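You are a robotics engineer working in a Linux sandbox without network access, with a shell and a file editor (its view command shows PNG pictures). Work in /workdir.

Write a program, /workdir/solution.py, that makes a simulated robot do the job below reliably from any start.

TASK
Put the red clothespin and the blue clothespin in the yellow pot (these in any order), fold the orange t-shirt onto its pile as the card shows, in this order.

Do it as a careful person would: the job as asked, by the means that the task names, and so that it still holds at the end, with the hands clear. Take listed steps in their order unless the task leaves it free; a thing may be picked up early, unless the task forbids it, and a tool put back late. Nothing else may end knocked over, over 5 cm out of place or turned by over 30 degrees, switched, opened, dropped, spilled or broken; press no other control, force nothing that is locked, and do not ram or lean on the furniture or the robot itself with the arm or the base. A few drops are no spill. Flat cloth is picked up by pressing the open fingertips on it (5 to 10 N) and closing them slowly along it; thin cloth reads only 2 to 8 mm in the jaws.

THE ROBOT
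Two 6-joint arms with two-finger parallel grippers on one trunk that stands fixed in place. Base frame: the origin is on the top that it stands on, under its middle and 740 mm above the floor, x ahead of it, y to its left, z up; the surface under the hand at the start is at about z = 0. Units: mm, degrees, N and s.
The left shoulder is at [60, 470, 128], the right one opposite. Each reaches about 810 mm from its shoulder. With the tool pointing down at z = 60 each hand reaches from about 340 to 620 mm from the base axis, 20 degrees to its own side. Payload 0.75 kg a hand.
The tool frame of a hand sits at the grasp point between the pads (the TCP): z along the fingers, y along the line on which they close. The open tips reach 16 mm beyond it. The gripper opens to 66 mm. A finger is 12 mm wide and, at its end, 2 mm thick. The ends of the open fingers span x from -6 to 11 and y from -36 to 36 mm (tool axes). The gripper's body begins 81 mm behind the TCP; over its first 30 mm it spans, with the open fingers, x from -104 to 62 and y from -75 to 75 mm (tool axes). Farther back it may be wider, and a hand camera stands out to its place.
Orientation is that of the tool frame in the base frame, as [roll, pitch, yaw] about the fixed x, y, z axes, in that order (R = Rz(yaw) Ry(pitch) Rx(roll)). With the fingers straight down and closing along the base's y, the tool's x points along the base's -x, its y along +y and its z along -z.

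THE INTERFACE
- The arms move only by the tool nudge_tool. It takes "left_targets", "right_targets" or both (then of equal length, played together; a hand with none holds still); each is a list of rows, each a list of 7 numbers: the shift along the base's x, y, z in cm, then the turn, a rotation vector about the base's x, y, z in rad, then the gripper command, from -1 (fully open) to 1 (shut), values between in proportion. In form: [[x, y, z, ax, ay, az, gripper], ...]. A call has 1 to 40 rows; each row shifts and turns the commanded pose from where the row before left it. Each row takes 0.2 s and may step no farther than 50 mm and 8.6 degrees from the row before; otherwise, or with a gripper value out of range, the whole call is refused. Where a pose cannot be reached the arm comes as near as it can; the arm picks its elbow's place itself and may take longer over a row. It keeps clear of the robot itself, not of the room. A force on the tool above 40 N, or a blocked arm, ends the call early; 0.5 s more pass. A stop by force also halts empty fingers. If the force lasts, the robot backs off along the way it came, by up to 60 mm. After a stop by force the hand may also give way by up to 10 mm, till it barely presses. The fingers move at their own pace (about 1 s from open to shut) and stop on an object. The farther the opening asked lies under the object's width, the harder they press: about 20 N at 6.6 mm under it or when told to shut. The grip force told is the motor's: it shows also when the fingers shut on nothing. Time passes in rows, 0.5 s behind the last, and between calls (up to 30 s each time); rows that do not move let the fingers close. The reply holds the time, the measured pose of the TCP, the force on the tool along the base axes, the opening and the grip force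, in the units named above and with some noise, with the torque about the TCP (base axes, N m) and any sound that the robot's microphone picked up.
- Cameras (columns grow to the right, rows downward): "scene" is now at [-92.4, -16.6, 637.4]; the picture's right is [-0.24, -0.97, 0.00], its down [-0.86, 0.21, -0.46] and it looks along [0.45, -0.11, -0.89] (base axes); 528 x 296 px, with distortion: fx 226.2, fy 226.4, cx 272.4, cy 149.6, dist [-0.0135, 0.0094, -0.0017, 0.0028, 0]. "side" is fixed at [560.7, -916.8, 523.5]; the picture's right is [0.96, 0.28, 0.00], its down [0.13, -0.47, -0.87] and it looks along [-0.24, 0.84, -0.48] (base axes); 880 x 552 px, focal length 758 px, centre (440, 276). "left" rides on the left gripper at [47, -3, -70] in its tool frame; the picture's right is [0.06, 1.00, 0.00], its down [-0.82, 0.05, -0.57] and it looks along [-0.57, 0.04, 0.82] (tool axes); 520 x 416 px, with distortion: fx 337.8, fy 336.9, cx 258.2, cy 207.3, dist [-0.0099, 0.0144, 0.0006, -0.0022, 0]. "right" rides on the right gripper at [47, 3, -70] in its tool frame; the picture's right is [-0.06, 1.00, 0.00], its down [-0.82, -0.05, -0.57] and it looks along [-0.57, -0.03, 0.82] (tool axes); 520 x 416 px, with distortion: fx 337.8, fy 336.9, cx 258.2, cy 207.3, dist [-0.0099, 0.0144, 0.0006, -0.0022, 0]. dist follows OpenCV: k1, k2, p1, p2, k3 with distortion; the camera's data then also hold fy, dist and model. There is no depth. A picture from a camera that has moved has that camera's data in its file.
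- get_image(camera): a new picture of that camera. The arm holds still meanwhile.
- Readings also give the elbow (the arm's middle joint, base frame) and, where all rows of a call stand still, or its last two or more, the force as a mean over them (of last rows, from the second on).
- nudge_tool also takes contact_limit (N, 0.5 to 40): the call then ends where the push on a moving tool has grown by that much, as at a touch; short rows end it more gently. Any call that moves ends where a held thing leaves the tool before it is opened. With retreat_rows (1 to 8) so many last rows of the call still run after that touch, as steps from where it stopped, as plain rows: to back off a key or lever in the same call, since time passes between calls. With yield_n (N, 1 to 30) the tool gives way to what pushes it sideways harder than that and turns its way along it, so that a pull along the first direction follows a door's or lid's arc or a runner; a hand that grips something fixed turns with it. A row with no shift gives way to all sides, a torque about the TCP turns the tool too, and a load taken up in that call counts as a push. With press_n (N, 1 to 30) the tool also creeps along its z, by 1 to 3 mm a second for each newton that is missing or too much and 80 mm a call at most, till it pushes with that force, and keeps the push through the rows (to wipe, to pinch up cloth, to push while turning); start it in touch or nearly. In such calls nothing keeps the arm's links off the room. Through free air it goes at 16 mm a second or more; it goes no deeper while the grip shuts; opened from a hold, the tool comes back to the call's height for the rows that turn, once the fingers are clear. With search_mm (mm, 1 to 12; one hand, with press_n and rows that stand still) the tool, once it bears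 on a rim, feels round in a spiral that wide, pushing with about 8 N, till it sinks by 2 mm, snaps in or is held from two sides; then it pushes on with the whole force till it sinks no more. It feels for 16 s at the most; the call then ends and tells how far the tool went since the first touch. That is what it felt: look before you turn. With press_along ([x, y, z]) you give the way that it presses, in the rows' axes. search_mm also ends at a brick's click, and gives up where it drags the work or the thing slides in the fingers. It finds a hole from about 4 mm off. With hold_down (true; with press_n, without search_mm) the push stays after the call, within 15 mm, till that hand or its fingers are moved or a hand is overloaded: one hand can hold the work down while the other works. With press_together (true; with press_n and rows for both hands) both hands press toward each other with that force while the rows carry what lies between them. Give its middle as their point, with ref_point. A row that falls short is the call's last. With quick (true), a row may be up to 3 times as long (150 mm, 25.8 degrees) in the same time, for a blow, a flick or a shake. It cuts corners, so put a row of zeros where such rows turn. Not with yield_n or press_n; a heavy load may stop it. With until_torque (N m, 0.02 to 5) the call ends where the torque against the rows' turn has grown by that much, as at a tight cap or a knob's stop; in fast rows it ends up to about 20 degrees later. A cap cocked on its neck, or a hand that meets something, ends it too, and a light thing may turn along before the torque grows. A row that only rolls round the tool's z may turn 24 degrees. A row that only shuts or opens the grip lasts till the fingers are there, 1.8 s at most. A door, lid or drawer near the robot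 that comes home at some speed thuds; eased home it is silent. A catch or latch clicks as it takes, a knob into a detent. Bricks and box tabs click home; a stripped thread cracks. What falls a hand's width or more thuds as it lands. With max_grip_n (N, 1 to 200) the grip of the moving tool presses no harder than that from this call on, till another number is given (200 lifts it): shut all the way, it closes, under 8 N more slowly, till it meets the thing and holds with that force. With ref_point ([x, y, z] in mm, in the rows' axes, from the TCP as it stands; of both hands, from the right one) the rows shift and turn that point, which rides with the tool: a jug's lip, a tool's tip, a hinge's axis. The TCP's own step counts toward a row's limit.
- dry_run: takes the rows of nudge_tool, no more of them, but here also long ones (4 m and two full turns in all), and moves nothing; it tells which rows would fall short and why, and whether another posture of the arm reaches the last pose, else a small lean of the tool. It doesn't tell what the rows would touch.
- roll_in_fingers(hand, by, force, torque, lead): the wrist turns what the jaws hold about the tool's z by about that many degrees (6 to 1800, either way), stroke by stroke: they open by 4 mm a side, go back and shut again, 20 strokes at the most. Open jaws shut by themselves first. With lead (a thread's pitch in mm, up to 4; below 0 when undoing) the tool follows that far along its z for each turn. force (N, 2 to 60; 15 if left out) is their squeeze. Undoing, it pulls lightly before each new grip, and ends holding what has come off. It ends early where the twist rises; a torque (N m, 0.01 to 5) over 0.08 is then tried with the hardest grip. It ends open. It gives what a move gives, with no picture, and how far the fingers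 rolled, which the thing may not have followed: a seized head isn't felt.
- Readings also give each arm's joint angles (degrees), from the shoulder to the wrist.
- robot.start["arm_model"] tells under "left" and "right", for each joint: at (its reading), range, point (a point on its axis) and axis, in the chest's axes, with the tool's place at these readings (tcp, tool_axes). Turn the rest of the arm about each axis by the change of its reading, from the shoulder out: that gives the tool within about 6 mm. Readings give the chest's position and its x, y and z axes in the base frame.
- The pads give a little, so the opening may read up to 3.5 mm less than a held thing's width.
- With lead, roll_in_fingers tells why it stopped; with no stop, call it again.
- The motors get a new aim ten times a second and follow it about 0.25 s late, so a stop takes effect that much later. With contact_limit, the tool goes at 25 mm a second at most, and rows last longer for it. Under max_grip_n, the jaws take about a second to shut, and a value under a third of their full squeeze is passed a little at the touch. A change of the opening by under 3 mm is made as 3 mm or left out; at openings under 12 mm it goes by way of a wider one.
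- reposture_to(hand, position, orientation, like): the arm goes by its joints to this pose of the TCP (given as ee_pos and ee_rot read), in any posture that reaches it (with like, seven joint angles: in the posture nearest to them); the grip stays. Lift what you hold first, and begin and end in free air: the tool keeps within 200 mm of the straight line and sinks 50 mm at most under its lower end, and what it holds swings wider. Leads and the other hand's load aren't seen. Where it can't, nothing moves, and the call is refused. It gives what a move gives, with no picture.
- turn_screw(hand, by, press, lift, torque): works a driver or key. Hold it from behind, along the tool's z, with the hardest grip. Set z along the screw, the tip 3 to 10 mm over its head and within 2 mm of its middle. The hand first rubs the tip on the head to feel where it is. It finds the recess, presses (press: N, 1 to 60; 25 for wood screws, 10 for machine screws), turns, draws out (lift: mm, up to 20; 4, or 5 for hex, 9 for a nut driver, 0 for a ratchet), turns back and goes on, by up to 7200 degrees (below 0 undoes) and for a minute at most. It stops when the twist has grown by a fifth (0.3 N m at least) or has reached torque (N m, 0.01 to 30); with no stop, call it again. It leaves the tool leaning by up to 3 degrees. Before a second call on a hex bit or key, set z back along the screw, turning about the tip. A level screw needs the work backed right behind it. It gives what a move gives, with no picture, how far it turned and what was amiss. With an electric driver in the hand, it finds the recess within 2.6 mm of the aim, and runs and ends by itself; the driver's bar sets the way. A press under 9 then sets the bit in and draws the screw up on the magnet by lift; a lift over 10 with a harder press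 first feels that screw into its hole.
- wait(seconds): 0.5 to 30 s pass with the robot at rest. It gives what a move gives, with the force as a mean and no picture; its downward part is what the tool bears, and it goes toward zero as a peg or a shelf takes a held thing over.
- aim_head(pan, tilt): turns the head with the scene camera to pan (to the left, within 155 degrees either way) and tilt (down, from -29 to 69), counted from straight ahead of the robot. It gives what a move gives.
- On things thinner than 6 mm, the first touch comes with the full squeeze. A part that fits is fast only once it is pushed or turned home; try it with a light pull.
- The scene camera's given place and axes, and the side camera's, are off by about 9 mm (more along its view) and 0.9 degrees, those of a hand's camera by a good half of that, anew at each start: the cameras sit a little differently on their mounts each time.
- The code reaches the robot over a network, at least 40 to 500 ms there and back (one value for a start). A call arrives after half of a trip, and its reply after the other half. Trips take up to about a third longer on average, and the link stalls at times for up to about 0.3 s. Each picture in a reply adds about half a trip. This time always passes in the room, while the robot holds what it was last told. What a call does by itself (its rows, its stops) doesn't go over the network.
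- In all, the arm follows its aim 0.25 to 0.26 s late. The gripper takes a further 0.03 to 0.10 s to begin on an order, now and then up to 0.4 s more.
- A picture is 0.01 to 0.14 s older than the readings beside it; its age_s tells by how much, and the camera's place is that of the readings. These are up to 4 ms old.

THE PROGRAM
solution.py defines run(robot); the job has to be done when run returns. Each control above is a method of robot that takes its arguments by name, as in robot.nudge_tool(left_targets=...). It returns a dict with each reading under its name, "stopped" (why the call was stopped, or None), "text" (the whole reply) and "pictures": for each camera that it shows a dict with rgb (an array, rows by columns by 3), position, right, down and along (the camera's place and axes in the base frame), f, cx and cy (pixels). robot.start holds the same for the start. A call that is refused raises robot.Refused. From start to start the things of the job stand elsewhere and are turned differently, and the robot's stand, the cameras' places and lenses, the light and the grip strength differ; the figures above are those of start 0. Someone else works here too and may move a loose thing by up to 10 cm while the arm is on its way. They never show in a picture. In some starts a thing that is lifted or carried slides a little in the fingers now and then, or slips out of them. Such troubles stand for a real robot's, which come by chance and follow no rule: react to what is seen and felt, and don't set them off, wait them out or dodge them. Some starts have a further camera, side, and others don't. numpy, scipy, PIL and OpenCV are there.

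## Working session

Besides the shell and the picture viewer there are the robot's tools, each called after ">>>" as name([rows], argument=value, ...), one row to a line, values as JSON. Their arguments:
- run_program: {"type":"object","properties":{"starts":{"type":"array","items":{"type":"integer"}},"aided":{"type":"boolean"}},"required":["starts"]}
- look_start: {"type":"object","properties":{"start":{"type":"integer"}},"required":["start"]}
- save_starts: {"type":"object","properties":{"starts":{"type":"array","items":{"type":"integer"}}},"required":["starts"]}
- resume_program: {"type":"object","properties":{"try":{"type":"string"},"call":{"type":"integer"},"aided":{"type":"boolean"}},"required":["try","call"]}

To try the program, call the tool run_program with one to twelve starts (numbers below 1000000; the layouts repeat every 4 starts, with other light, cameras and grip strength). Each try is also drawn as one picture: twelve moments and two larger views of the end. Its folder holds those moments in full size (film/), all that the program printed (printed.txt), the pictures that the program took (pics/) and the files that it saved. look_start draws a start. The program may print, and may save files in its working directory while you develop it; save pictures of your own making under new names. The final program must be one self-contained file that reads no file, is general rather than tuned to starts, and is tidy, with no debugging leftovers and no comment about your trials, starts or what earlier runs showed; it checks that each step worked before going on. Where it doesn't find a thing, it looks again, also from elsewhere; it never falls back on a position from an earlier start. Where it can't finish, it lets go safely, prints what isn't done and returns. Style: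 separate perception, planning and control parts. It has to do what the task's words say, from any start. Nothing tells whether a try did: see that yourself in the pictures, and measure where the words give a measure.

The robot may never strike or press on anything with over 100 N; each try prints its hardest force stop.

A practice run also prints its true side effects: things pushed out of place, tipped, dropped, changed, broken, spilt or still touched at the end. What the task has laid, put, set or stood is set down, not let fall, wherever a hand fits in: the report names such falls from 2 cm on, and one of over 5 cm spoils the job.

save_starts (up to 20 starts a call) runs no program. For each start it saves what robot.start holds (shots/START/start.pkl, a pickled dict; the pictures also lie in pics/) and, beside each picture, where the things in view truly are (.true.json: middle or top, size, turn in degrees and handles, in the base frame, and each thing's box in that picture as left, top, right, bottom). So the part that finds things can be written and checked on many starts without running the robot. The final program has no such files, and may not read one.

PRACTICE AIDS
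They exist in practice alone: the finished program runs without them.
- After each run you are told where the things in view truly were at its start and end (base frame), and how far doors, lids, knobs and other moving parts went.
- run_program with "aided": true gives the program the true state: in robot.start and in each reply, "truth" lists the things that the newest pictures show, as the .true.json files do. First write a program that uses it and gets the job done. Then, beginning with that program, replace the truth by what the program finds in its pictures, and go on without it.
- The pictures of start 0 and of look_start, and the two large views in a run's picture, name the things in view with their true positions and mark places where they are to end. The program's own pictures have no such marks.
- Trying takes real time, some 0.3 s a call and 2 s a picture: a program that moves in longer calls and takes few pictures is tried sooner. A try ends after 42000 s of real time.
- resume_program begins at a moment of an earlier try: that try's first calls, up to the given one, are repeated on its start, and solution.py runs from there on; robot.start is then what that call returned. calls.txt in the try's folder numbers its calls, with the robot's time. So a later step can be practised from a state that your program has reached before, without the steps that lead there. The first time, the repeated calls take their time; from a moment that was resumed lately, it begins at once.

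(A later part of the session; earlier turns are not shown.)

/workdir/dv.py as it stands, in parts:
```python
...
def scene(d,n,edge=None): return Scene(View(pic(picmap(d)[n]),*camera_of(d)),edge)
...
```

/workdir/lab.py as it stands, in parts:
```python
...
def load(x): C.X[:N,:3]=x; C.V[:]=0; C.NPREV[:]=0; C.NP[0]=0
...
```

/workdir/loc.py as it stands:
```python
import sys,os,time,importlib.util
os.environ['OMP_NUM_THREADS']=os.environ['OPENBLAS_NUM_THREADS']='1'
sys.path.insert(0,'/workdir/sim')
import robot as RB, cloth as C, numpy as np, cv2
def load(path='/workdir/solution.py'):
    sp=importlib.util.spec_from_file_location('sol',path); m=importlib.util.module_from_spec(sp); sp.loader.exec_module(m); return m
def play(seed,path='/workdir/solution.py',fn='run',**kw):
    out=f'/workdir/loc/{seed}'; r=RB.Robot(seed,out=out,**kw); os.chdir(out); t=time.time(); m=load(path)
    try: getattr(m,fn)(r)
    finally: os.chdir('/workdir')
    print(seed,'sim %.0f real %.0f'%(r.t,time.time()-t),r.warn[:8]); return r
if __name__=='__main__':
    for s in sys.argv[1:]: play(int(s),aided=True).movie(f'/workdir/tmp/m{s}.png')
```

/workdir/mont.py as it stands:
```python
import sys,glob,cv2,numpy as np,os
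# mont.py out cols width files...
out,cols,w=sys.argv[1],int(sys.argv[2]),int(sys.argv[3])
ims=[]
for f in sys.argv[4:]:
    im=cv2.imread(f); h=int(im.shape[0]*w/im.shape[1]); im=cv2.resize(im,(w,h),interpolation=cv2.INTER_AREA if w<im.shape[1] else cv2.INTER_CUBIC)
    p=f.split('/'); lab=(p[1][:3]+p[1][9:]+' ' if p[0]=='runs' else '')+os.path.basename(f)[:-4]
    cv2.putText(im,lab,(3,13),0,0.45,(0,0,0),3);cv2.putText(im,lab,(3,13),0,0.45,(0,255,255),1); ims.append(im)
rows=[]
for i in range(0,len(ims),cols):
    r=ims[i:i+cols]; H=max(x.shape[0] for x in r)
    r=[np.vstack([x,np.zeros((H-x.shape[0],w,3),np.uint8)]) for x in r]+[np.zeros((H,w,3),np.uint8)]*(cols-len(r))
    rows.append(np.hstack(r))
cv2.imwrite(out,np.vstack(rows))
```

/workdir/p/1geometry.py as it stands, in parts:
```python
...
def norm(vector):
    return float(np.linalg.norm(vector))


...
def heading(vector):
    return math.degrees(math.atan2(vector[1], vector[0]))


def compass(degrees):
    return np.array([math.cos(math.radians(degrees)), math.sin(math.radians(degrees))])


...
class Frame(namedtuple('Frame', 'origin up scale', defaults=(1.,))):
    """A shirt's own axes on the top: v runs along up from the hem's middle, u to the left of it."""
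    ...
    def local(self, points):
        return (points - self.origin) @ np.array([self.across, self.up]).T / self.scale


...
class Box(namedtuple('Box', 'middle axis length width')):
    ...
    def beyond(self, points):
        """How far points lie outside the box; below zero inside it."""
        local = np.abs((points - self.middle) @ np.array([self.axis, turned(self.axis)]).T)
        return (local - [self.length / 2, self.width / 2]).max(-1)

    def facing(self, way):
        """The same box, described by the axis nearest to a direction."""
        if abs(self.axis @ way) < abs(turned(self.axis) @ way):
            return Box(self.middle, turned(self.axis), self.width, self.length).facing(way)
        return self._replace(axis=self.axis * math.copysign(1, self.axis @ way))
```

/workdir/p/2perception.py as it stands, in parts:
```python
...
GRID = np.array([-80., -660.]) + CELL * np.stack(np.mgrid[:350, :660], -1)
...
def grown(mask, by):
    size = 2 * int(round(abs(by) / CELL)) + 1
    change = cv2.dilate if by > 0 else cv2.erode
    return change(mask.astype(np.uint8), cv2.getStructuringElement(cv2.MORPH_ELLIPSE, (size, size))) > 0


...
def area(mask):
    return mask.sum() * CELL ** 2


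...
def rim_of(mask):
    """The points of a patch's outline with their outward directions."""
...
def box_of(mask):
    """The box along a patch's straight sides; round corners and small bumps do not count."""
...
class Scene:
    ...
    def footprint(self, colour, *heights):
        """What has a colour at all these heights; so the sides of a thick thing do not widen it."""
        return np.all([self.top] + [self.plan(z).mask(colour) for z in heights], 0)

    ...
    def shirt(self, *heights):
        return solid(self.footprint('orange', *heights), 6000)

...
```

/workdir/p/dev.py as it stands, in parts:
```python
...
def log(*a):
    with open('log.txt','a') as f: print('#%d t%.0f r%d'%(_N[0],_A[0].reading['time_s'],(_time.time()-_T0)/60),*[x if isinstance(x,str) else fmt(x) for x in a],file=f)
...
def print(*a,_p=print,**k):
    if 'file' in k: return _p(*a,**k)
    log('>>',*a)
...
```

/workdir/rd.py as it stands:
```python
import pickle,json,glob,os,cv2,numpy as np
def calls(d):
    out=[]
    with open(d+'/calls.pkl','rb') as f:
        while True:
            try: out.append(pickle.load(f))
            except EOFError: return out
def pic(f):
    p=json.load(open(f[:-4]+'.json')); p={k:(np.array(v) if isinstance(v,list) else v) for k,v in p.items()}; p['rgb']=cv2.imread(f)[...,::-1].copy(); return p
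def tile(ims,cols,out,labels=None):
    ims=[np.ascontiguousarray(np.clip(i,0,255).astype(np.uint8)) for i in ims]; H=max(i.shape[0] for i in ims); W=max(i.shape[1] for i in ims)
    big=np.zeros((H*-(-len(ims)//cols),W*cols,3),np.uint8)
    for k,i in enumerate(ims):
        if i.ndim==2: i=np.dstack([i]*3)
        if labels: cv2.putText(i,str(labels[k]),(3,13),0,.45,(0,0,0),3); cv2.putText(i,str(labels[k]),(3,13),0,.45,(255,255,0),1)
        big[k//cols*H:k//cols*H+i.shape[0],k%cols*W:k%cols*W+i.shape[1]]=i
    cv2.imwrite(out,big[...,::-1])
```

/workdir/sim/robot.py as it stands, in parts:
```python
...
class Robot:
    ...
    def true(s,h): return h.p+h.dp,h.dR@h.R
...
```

View /workdir/tmp/a.png

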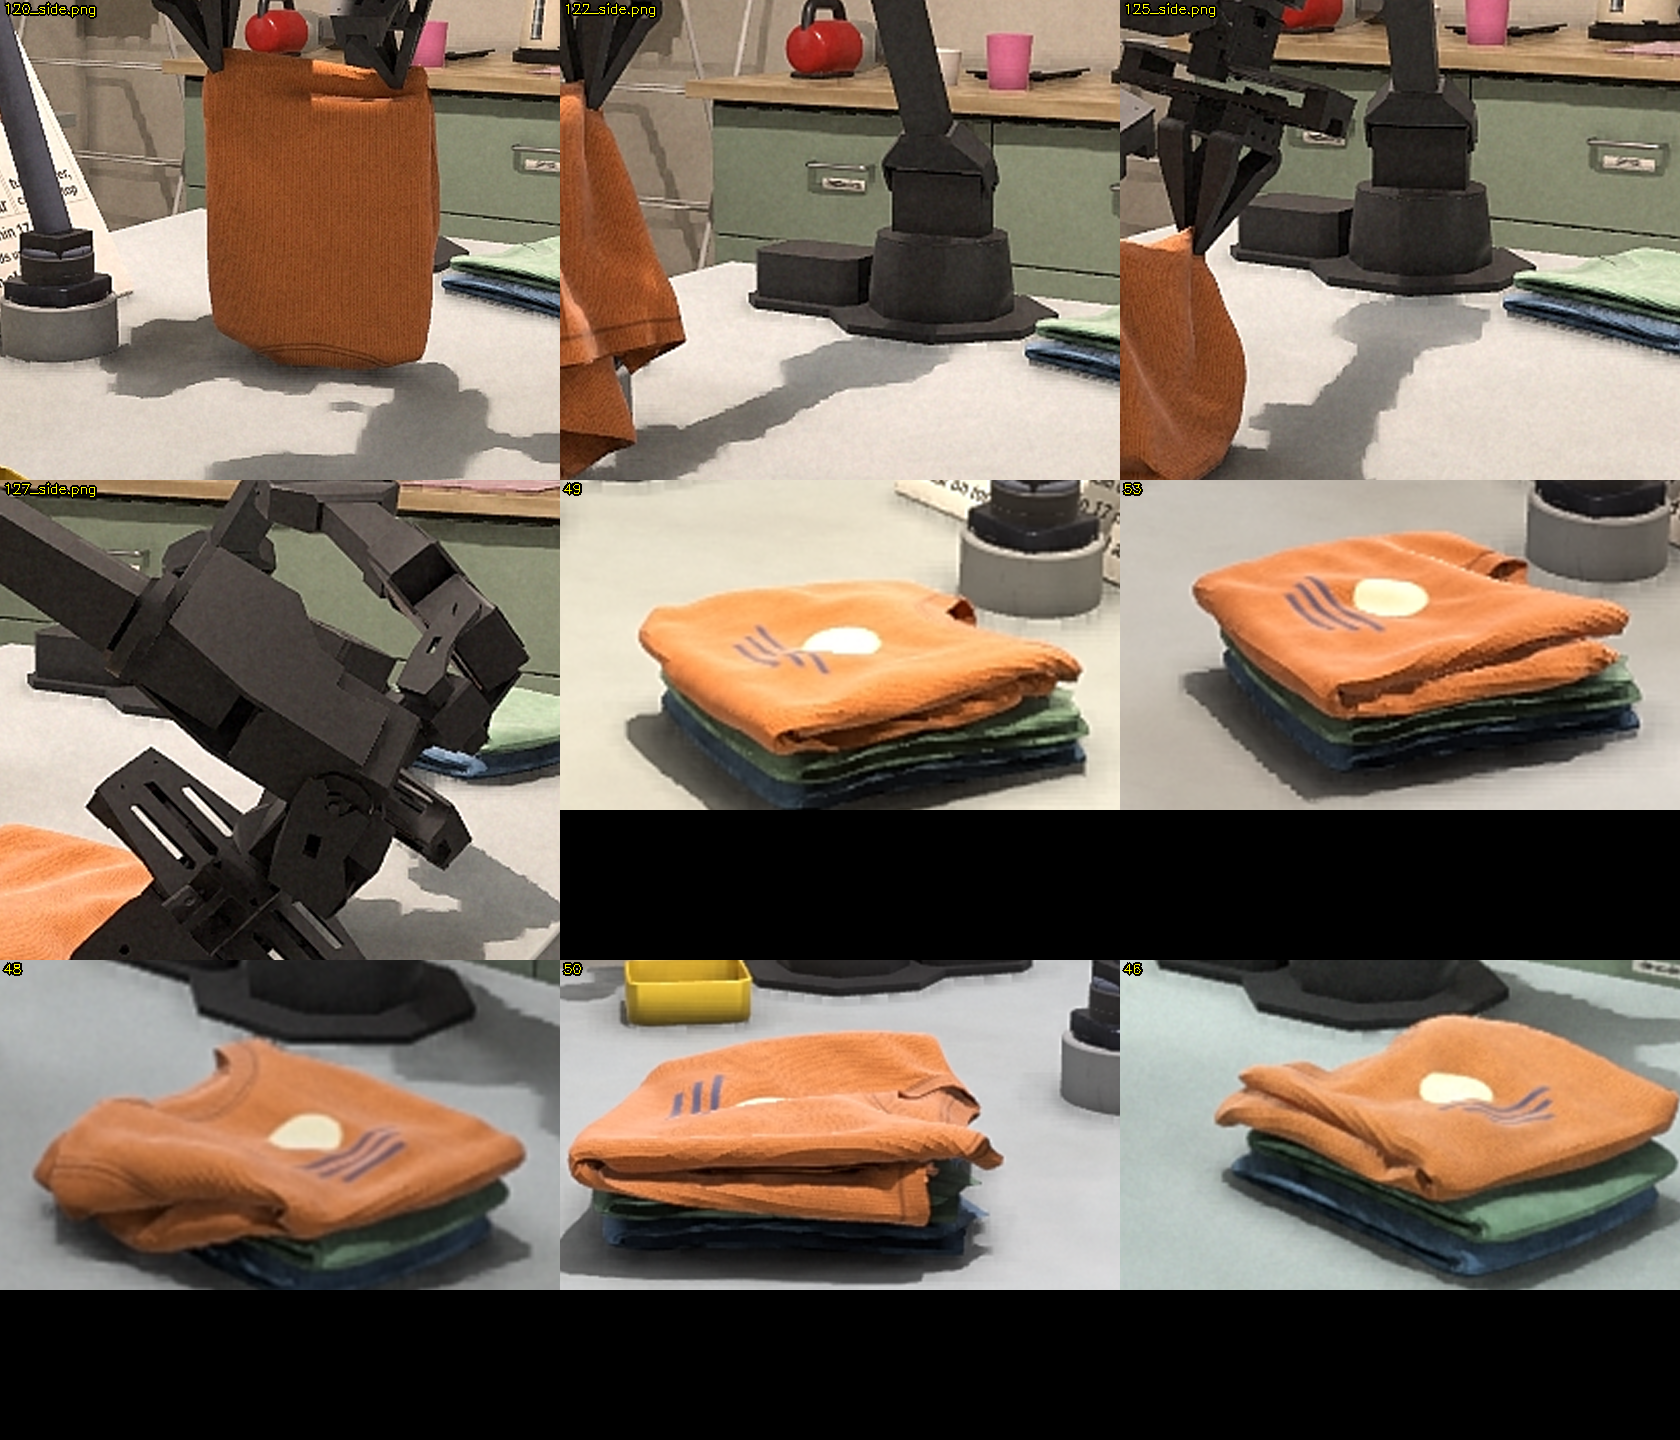

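```bash
cd /workdir && cat > tmp/q4.py <<'E'
from dv import *
for run,sts in (('024',range(44,56)),('022',range(24,36)),('021',range(12,24))):
  for st in sts:
    d=f'runs/{run}_start{st}'; last={}
    for c in calls(d):
        for t in c[4].get('truth') or []:
            if 'card' in t['name'] or t['name']=='pot':
                p=np.array(t['centre'],float)
                if t['name'] in last and norm(p-last[t['name']][1])>2.5: print(run,st,t['name'],last[t['name']][0],'->',c[0],last[t['name']][1],p,t.get('yaw'))
                last[t['name']]=(c[0],p)
                if st==51 and 'card' in t['name']: T=t
print(T)
E
./py tmp/q4.py; sed 's/ T\[\[.*//' runs/024_start51/log.txt | tail -22 | cut -c1-200
```

```text
{'name': 'folding card', 'centre': [-196.0, 42.0, 133.0], 'size': [420.0, 193.0, 265.0], 'yaw': 97.0, 'tilt': 0, 'foot_top_z': [0.0, 265.0]}
#197 t290 r85 track [294,186] -99.7 neck [222,-229]
#197 t290 r85 pinch {l:G([318,-40] y-9 g54) r:G([196,-17] y-9 g54)}
#201 t299 r89 pinched True l [316,-44,12] e[0,0,0] L26 g5.3 | r [195,-17,14] e[0,0,0] L27 g3.4
#206 t309 r96 let go l [419,203,63] e[-6,-1,-7] L45 g4.9 | r [394,85,58] e[-9,3,-12] L71 g2.7
#209 t314 r97 on pile (41 33 8) box([314,172] -5 252x178) box([318,160] -10 211x175)
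#210 t314 r97 >> trouble: the t-shirt does not lie neatly on the p
#210 t314 r97 RECOVER 
#213 t316 r97 pile box([318,160] -10 211x175) ([311,154,-11] [303,156,-12])
#218 t328 r98 push right [302,70] 80 [322,164] 84
#219 t328 r98 pile box([332,256] -6 211x175) ([328,263,-8] [319,265,-9])
#224 t338 r100 push left [322,164] 84 [343,374] 94
#225 t338 r100 pile box([337,465] 3 211x175) ([328,469,3] [316,462,2])
#227 t338 r100 fit 7 o[101,516] up26 s1.000 mask49736
#228 t342 r101 pinch {l:G([282,472] y0 g66)}
#231 t348 r106 pinched True l [282,471,52] e[0,0,0] L0 g6.5
#234 t352 r111 hang 268 l [376,-70,521] e[6,-5,-19] L83 g6.1
#235 t356 r113 let go l [166,192,42] e[1,2,-3] L0 g6.1
#238 t360 r114 pinch {r:G([316,-75] y9 g50)}
#242 t368 r116 pinched True r [315,-71,4] e[0,0,0] L0 g3.4
#245 t372 r117 hang 518 r [373,69,519] e[3,4,-21] L83 g3.4
#247 t374 r118 pinch {l:G([321,0] y-28 g50)}
#248 t378 r120 TIME
```

```bash
cd /workdir && cat > tmp/q4.py <<'E'
from dv import *
for st in (47,51,55):
    d=f'runs/024_start{st}'
    o=[(c[0],t['centre'],t['yaw']) for c in calls(d) for t in c[4].get('truth') or [] if 'card' in t['name']]
    print(st,len(o),o[:2],o[-1:])
E
./py tmp/q4.py; head -20 runs/024_start51/calls.txt; ls runs/024_start51/pics | head; cat runs/024_start51/printed.txt | head -20
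```

```text
47 66 [(4, [-196.0, 42.0, 133.0], 97.0), (5, [-196.0, 42.0, 133.0], 97.0)] [(197, [-196.0, 42.0, 133.0], 97.0)]
51 76 [(4, [-196.0, 42.0, 133.0], 97.0), (5, [-196.0, 42.0, 133.0], 97.0)] [(248, [-196.0, 42.0, 133.0], 97.0)]
55 83 [(4, [-196.0, 42.0, 133.0], 97.0), (5, [-196.0, 42.0, 133.0], 97.0)] [(242, [-196.0, 42.0, 133.0], 97.0)]
1 1.2 s aim_head
2 3.1 s nudge_tool
3 3.2 s get_image
4 5.5 s nudge_tool
5 5.7 s get_image
6 6.7 s nudge_tool
7 9.2 s nudge_tool
8 9.3 s get_image
9 10.4 s nudge_tool
10 12.0 s nudge_tool
11 12.1 s get_image
12 13.3 s nudge_tool
13 15.0 s nudge_tool
14 15.1 s get_image
15 16.2 s nudge_tool
16 18.4 s nudge_tool
17 18.6 s get_image
18 18.7 s get_image
19 21.1 s nudge_tool
20 21.2 s get_image
000_left.json
000_left.png
000_right.json
000_right.png
000_scene.json
000_scene.png
000_side.json
000_side.png
003_scene.json
003_scene.png
```

View /workdir/runs/024_start51/film.png

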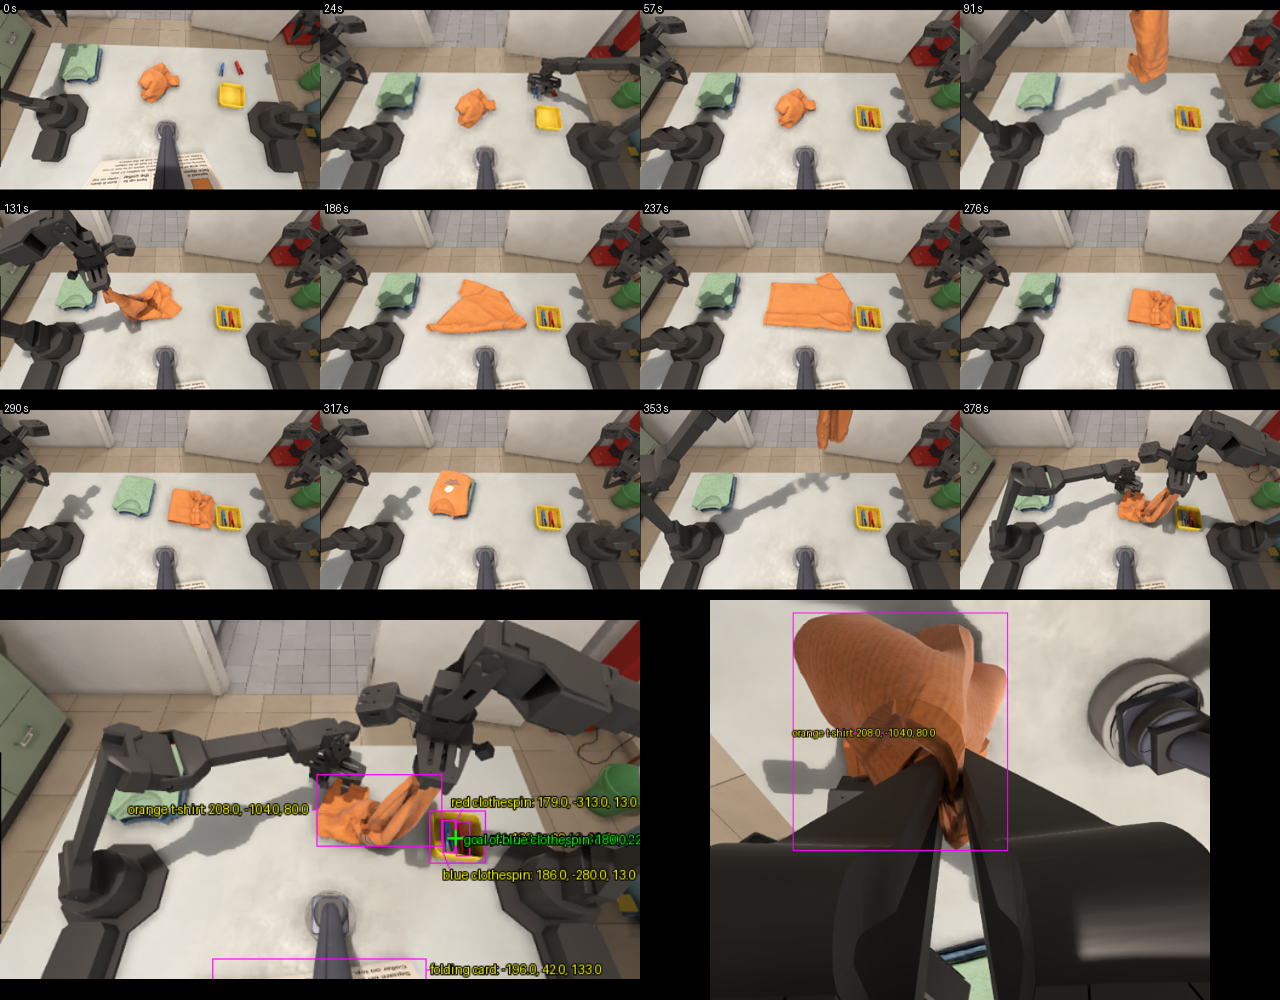

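```bash
cd /workdir && ls shots | tr '\n' ' '; ./py - <<'E'
import glob,json
for f in sorted(glob.glob('shots/*/pics/*.true.json')):
    for t in json.load(open(f)) if isinstance(json.load(open(f)),list) else json.load(open(f)).get('things',[]):
        if 'card' in t['name']: print(f,t.get('centre'),t.get('yaw'))
E
ls runs/024_start51/pics | sed -n 1,24p | tr '\n' ' '; ./py mont.py tmp/a.png 2 800 runs/024_start51/pics/000_scene.png runs/024_start51/pics/003_scene.png runs/024_start51/pics/000_side.png $(ls runs/024_start51/pics/*side.png | sed -n 2p)
```

```text
0 1 10 11 12 13 14 15 16 17 18 19 2 3 4 5 6 7 8 9 shots/0/pics/000_left.true.json [-160.0, 5.0, 133.0] 91.0
shots/0/pics/000_right.true.json [-160.0, 5.0, 133.0] 91.0
shots/0/pics/000_scene.true.json [-160.0, 5.0, 133.0] 91.0
shots/0/pics/000_side.true.json [-160.0, 5.0, 133.0] 91.0
shots/12/pics/000_left.true.json [-160.0, 5.0, 133.0] 91.0
shots/12/pics/000_right.true.json [-160.0, 5.0, 133.0] 91.0
shots/12/pics/000_scene.true.json [-160.0, 5.0, 133.0] 91.0
shots/12/pics/000_side.true.json [-160.0, 5.0, 133.0] 91.0
shots/16/pics/000_left.true.json [-160.0, 5.0, 133.0] 91.0
shots/16/pics/000_right.true.json [-160.0, 5.0, 133.0] 91.0
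shots/16/pics/000_scene.true.json [-160.0, 5.0, 133.0] 91.0
shots/16/pics/000_side.true.json [-160.0, 5.0, 133.0] 91.0
shots/17/pics/000_left.true.json [-159.0, -24.0, 133.0] 90.0
shots/17/pics/000_right.true.json [-159.0, -24.0, 133.0] 90.0
shots/17/pics/000_scene.true.json [-159.0, -24.0, 133.0] 90.0
shots/17/pics/000_side.true.json [-159.0, -24.0, 133.0] 90.0
shots/5/pics/000_left.true.json [-159.0, -24.0, 133.0] 90.0
shots/5/pics/000_right.true.json [-159.0, -24.0, 133.0] 90.0
shots/5/pics/000_scene.true.json [-159.0, -24.0, 133.0] 90.0
shots/5/pics/000_side.true.json [-159.0, -24.0, 133.0] 90.0
000_left.json 000_left.png 000_right.json 000_right.png 000_scene.json 000_scene.png 000_side.json 000_side.png 003_scene.json 003_scene.png 005_scene.json 005_scene.png 008_scene.json 008_scene.png 011_scene.json 011_scene.png 014_scene.json 014_scene.png 017_scene.json 017_scene.png 018_scene.json 018_scene.png 020_right.json 020_right.png 
```

View /workdir/tmp/a.png

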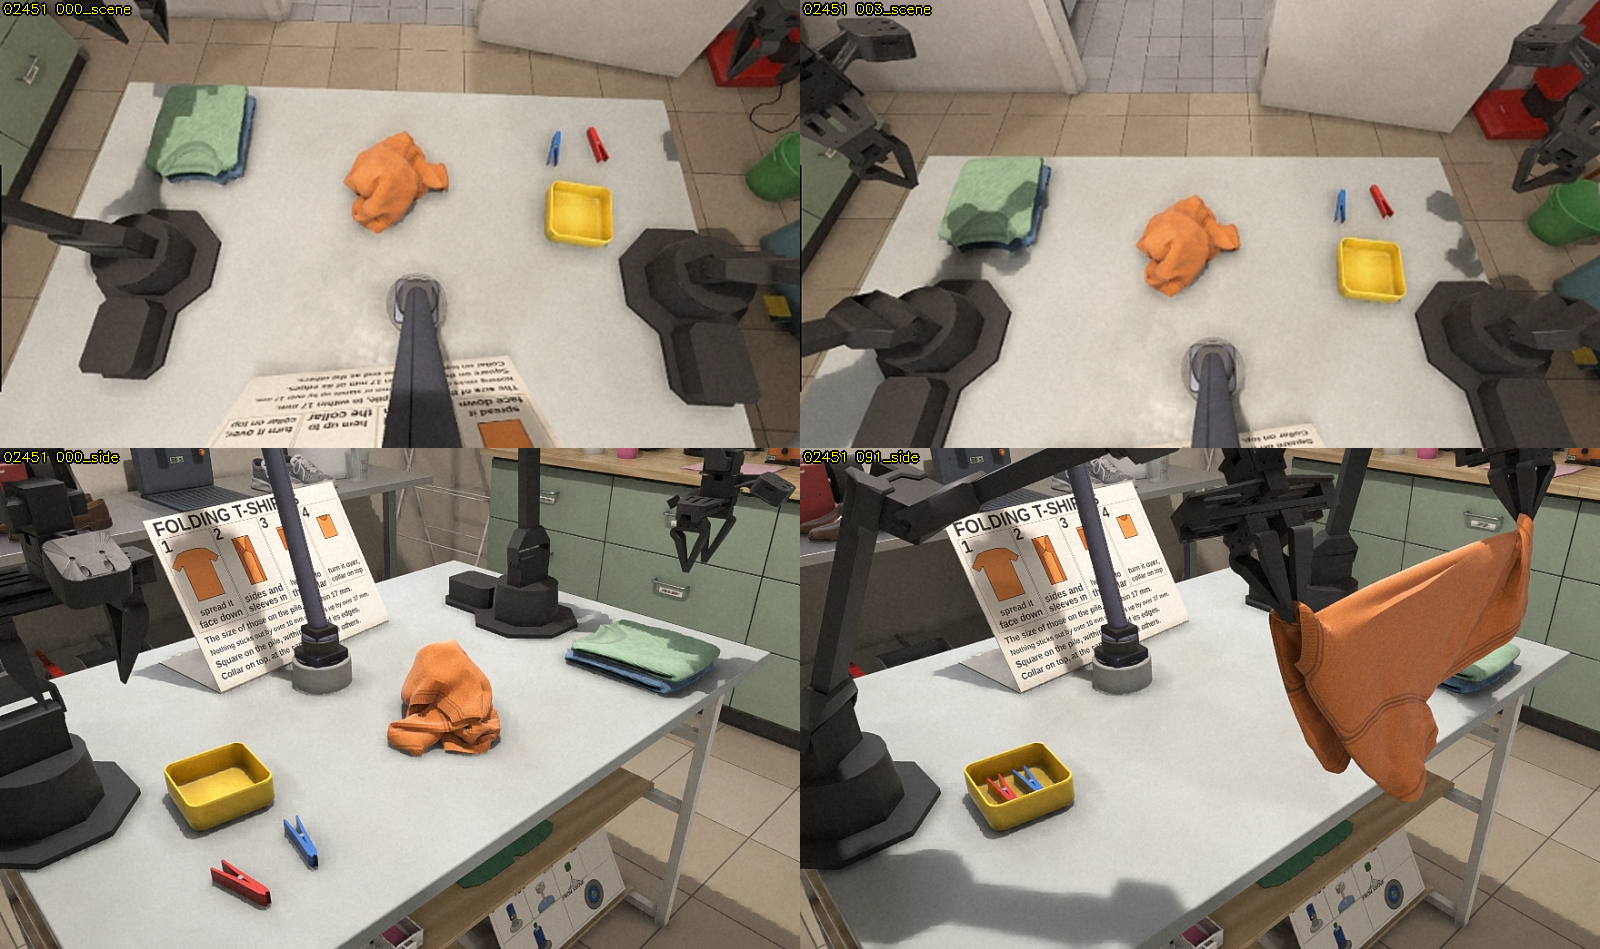

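```bash
cd /workdir; ./py - <<'E'
from dv import *
for run in ('024','022'):
  for d in sorted(glob.glob(f'runs/{run}_start*')):
    L=open(d+'/log.txt').read().split('\n'); i=[k for k,l in enumerate(L) if ' on pile ' in l or 'misfit' in l]
    if not i: continue
    lg=[l for l in L[:i[0]] if ' let go ' in l][-1]; t=int(lg.split()[1][1:])
    print(d,t,[f for f in os.listdir(d+'/film') if t-9<=int(f.split('_')[1][:-5])<=t+2])
E
```

```text
runs/024_start44 307 []
runs/024_start45 356 []
runs/024_start46 382 []
runs/024_start47 365 []
runs/024_start48 276 []
runs/024_start49 416 []
runs/024_start50 333 ['09_333s.png']
runs/024_start51 309 []
runs/024_start52 287 []
runs/024_start53 333 []
runs/024_start54 335 []
runs/024_start55 404 []
runs/022_start24 204 []
runs/022_start25 283 []
runs/022_start26 310 []
runs/022_start28 299 []
runs/022_start29 312 ['08_312s.png']
runs/022_start31 384 []
runs/022_start32 248 []
runs/022_start34 262 ['07_260s.png']
runs/022_start35 211 []
```

```bash
cd /workdir && ./py - <<'E'
from dv import *
ims=[]
for f in ['runs/024_start50/film/09_333s.png','runs/022_start29/film/08_312s.png','runs/022_start34/film/07_260s.png']:
    im=cv2.imread(f)[...,::-1]; print(im.shape); h,w=im.shape[:2]
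    ims.append(cv2.resize(im[int(h*.1):int(h*.75),int(w*.2):int(w*.65)],None,fx=640/(w*.45),fy=640/(w*.45),interpolation=cv2.INTER_CUBIC))
tile(ims,3,'tmp/a.png')
E
```

```text
(400, 640, 3)
(400, 640, 3)
(400, 640, 3)
```

View /workdir/tmp/a.png

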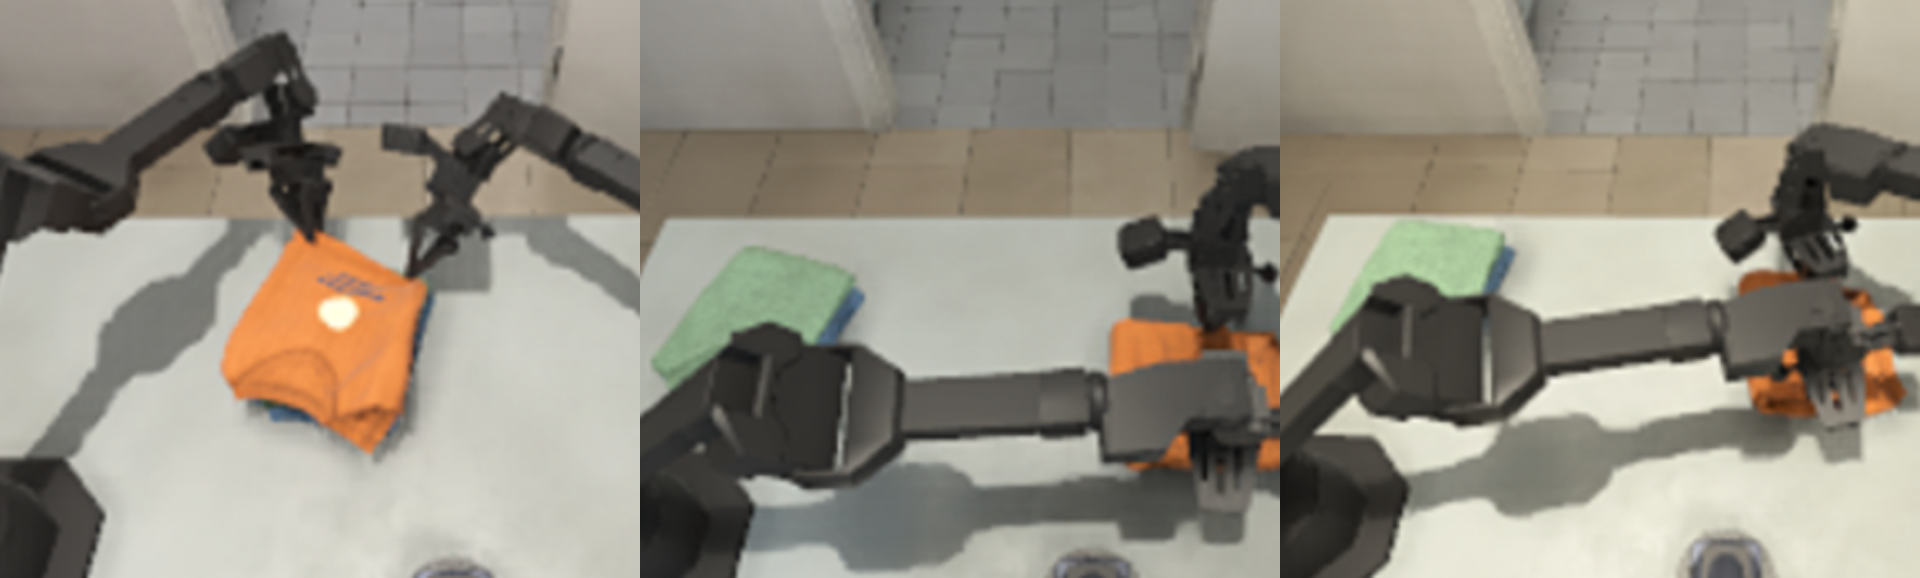

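```bash
cd /workdir && for s in 44 48 52 45 49 53 46 50 54 47 51 55; do echo $s $(grep ' strip ' runs/024_start$s/log.txt | head -2| cut -d' ' -f5 ) $(grep -A3 ' strip ' runs/024_start$s/log.txt | grep pinched | head -2 | grep -o 'L[0-9]* g[0-9.]*' | tr '\n' ' '); done; cat exp/dry.py; cat tmp/l3.py; cat ed.py
```

```text
44 [[-4,-5,-3,0,3],[81,78,77,120,144]] [[-6,-3,-2,1,3],[11,9,5,1,0]] L0 g2.3 L0 g2.7 L11 g3.0 L26 g3.8
48 [[-6,-10,-11,-5,-4],[81,78,77,118,149]] [[-6,-10,-10,-5,-4],[1,0,1,-1,-5]] L0 g4.9 L0 g3.2 L11 g3.4 L22 g3.6
52 [[-12,-9,-8,-7,-5],[81,77,75,121,151]] [[-13,-10,-8,-6,-4],[3,3,2,0,-2]] L0 g3.1 L0 g3.1 L10 g3.4 L24 g2.8
45 [[-8,-7,-6,-5,-3],[78,78,78,119,142]] [[-9,-6,-6,-5,-2],[8,9,5,1,-1]] L0 g2.1 L0 g3.8 L11 g3.1 L25 g3.5
49 [[-6,-12,-14,-10,-8],[75,78,75,121,147]] [[-6,-12,-13,-11,-7],[2,1,0,0,-5]] L0 g3.2 L0 g2.3 L11 g3.6 L24 g4.7
53 [[-7,-8,-7,-3,-4],[79,77,81,119,148]] [[-8,-8,-7,-3,-3],[5,6,1,-1,-4]] L0 g3.0 L0 g2.7 L11 g4.1 L21 g3.2
46 [[-9,-5,1,4,4],[81,80,78,122,155]] [[-10,-4,1,4,4],[10,11,10,7,7]] L0 g2.7 L0 g2.0 L11 g3.1 L24 g3.5
50 [[-5,-3,-5,-1,2],[81,80,77,119,146]] [[-7,-4,-3,2,1],[9,13,11,9,5]] L0 g2.4 L0 g2.6 L10 g3.2 L25 g5.0
54 [[-6,-6,-5,0,5],[82,78,78,119,148]] [[-6,-8,-5,1,5],[11,11,11,8,6]] L0 g2.3 L0 g3.2 L11 g3.2 L24 g3.5
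47 [[-8,-9,-9,-6,-7],[75,77,78,119,142]] [[-9,-9,-8,-5,-7],[1,3,2,2,-6]] L0 g3.0 L0 g4.6 L11 g4.3 L26 g2.4
51 [[-7,-5,-3,-1,-4],[81,78,76,123,157]] [[-7,-3,-3,0,-4],[9,10,9,7,2]] L0 g2.3 L0 g3.8 L11 g3.4 L26 g1.5
55 [[-9,-9,-8,-7,-5],[80,80,79,116,146]] [[-11,-10,-9,-6,-7],[3,6,3,3,-1]] L0 g3.0 L0 g2.9 L11 g3.5 L24 g3.0

class Ghost(Arms):
    def __init__(s): s.aim={h:parked(h) for h in HANDS}; s.trail=[]; s.reading=_A[0].reading
    def at(s,h): return s.aim[h].at
    def turn(s,h): return s.aim[h].turn
    def gap(s,h): return 3. if s.aim[h].gap==0 else s.aim[h].gap
    def picture(s,c): return None
    def play(s,poses,options):
        for p in poses:
            if 'press_n' in options: p={h:q._replace(at=point(q.at[:2],8)) for h,q in p.items()}
            s.aim={**s.aim,**p}; s.trail.append(s.aim)
def dry(arms,name,g):
    T=[g.trail[int(i)] for i in np.linspace(0,len(g.trail)-1,min(40,len(g.trail)))]; tg={}
    for h in HANDS:
        tr=[arms.aim[h]]+[p[h] for p in T]
        tg[h+'_targets']=[[*((n.at-o.at-TIP*(n.turn-o.turn)[:,2])/10).tolist(),*twist_between(o.turn,n.turn).tolist(),float(np.clip(1-2*n.gap/OPENING,-1,1))] for o,n in zip(tr,tr[1:])]
    try: t=arms.robot.dry_run(**tg)['text']
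    except Exception as e: t=str(e)
    log('DRY',name,t.replace('\n',' | ')[:900])
    import re
    for k in sorted(set(map(int,re.findall(r'row (\d+)',t))))[:4]: log('   row',k,[T[k-1][h].at for h in HANDS])
def rehearse(job):
    for x,y,a in ((254,197,-88),(275,215,-86),(240,200,-93)):
        fr=Frame(np.array([x,y],float),compass(a),1.024); g=Ghost()
        body=drawn(fr.place(np.array([(-80,0),(70,0),(89,420),(-89,420)])))
        gr,f=hem_fold(body,fr); g.pinch(gr); g.move(fold_ways(g.held(),f),speed=140); g.let_go(HANDS,16.,point(18*fr.up,14)); dry(job.arms,'hem %d'%x,g)
        body=drawn(fr.place(np.array([(-85,225),(85,225),(89,420),(-89,420)]))); g=Ghost(); gr=packet_grasps(body,fr)
        home=job.find('p',Scene.pile)[1]; dock=pile_track(home,dock_for(gr,home))[-1]
        g.pinch(gr); g.move(packet_ways(gr,fr,dock),speed=150); g.let_go(HANDS,22.,point(30*dock.axis,8)); dry(job.arms,'lay %d '%x+fmt(dock),g)
    p=home
    for goal in (dock,home,home):
        g=Ghost(); h,t,p=pile_push(p,goal); g.push(h,t); dry(job.arms,'push '+fmt(p),g)
def snap(*a): pass
def run(robot):
    job=Job(robot); job.insist(job.calibrate,2)
    for c,a in (('blue',16),('red',-16)): job.insist(lambda:job.put_pin(c,a),4)
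    rehearse(job)
# kinematic smoke test of the later stages, cloth switched off
import sys,os; sys.path.insert(0,'/workdir')
import loc,numpy as np
import robot as RB, cloth as C
for seed in map(int,sys.argv[1:]):
    out=f'/workdir/loc/{seed}'; r=RB.Robot(seed,out=out,aided=True,state=(205,-10,-90,False),noise=0.3); os.chdir(out)
    m=loc.load('/workdir/solution.py'); run=C.J.run; C.J.run=lambda n:None
    m.find_fingertips=lambda v,at,R:v.pixels(at); job=m.Job(r); job.calibrate(); job.pile=job.find('pile',m.Scene.pile)[1]
    m.Arms.holds=lambda s,h,l=0: s.aim[h].gap==0
    sc,mask=job.shirt(4); fit=m.fit_shirt(mask); lane=m.free_lane(sc.pot(),job.pile); fr=fit.frame; A=job.arms
    def stage(n): print(seed,n,'t%.0f'%r.t,[w for w in r.warn if 'presses' not in w[1]][:6]); r.warn.clear()
    stage('cal')
    h,g=m.heap_grasp(mask,job.edge,job.pile); A.grab(h,g); m.lay_faults=lambda *a:(0,0,0)
    m.Scene.hanging_length=lambda *a:480.; tip_of=m.tip_of; n=[0]
    def fake(mask,merit):
        n[0]+=1; s=(-1,1)[n[0]%2==0]; return np.array([335.,-25*s]),m.compass(122*s)
    m.tip_of=fake; job.unfold(h,False,lane); stage('unfold'); m.tip_of=tip_of
    g={'left':m.grasp_along('left',np.array([140.,281]),m.compass(-56),50.,0),'right':m.grasp_along('right',np.array([435.,102]),m.compass(171),44.,0)}
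    job.lay_by_side(g,lane); A.let_go(m.HANDS); stage('diag side')
    g=m.side_grasps(mask,fit,job.edge); job.lay_by_side(g,lane); stage('side'); print([fr.local(p.at[:2]).round() for p in A.held().values()])
    job.fold(m.side_fold(fr,A.held(),-1)); stage('near')
    A.pinch(g); job.fold(m.side_fold(fr,A.held(),1)); stage('far')
    body=m.drawn(fr.place(np.array([(-85,0),(85,0),(92,420),(-92,420)])))
    g,f=m.hem_fold(body,fr); A.pinch(g); job.fold(f); stage('hem')
    body=m.drawn(fr.place(np.array([(-88,222),(88,222),(92,420),(-92,420)])))
    job.shirt=lambda *a:(None,body); C.X[:C.N,2]=-500
    m.Landmarks.track=lambda s,k,f,v=0:f; job.lay_on_pile(m.Landmarks(body,fr),fr); stage('pile'); print(np.round(r.pile))
    job.put_pile_back(); stage('back'); print(np.round(r.pile))
    C.J.run=run; os.chdir('/workdir')
def sub(f,*pairs):
    s=open(f).read()
    for a,b in pairs:
        assert s.count(a)==1,(f,s.count(a),a); s=s.replace(a,b)
    open(f,'w').write(s)
def between(f,a,b,new):
    s=open(f).read(); i=s.index(a); j=s.index(b,i); open(f,'w').write(s[:i]+new+s[j:])
```

```bash
cd /workdir && cat > tmp/q5.py <<'E'
from dv import *
run=sys.argv[1]
for d in sorted(glob.glob(f'runs/{run}_start*'),key=lambda s:(int(s.split('start')[1])%4,s)):
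  for l in open(d+'/log.txt'):
    if ' on pile ' not in l: continue
    n=int(l.split()[0][1:]); m=re.findall(r'box\(\[(\S+)\] (\S+) (\d+)x(\d+)',l)[1]
    pile=Box(np.array(eval(m[0]),float),compass(float(m[1])),float(m[2]),float(m[3])); pile=pile._replace(middle=pile.middle-3*pile.axis)
    s=scene(d,n); mask=s.shirt(49,67); b=box_of(mask).facing(pile.axis); F=Frame(pile.middle,pile.axis)
    u,v=F.local(rim_of(mask)[0]).T
    r=cv2.minAreaRect(np.c_[u,v].astype('f4'))
    U,V=F.local(GRID[mask]).T
    g=s.footprint('green',38)
    print(d[-2:],'box %dx%d'%(b.length,b.width),'mid',F.local(b.middle)[::-1].round(),'turn %d'%(heading(b.axis)-heading(pile.axis)),'| far %d near %d left %d right %d'%(v.max(),v.min(),u.max(),u.min()),'| rect %dx%d'%(max(r[1]),min(r[1])),'fill %.2f'%(area(mask)/r[1][0]/r[1][1]),'own %d'%b.beyond(rim_of(mask)[0]).max(),'green',area(g&~grown(mask,12)&(pile.beyond(GRID)<120)))
E
./py tmp/q5.py 024
```

```text
44 box 227x181 mid [0. 3.] turn -1 | far 119 near -115 left 98 right -91 | rect 234x190 fill 0.88 own 5 green 0.0
48 box 218x210 mid [-12. -13.] turn -7 | far 109 near -128 left 101 right -129 | rect 230x228 fill 0.82 own 18 green 0.0
52 box 229x181 mid [-11.  -5.] turn -3 | far 113 near -136 left 95 right -98 | rect 239x197 fill 0.86 own 9 green 0.0
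45 box 208x181 mid [17.  1.] turn 3 | far 125 near -93 left 94 right -102 | rect 213x191 fill 0.91 own 7 green 1712.0
49 box 213x196 mid [ 12. -11.] turn 2 | far 120 near -103 left 90 right -116 | rect 224x205 fill 0.86 own 10 green 644.0
53 box 215x191 mid [ 5. -8.] turn -1 | far 114 near -111 left 93 right -116 | rect 227x204 fill 0.86 own 15 green 24.0
46 box 215x203 mid [-17.   4.] turn -5 | far 101 near -137 left 110 right -98 | rect 220x219 fill 0.87 own 9 green 4.0
50 box 221x210 mid [-12.  -2.] turn -9 | far 113 near -143 left 106 right -106 | rect 227x225 fill 0.83 own 10 green 0.0
54 box 208x191 mid [-14.  -3.] turn -4 | far 99 near -127 left 96 right -100 | rect 217x203 fill 0.88 own 7 green 0.0
47 box 230x177 mid [-0.  7.] turn 0 | far 120 near -120 left 98 right -86 | rect 241x183 fill 0.89 own 5 green 0.0
51 box 249x176 mid [-7.  9.] turn 3 | far 118 near -136 left 101 right -91 | rect 261x184 fill 0.86 own 7 green 340.0
55 box 236x179 mid [-1.  5.] turn 0 | far 121 near -125 left 99 right -86 | rect 245x185 fill 0.89 own 5 green 0.0
```

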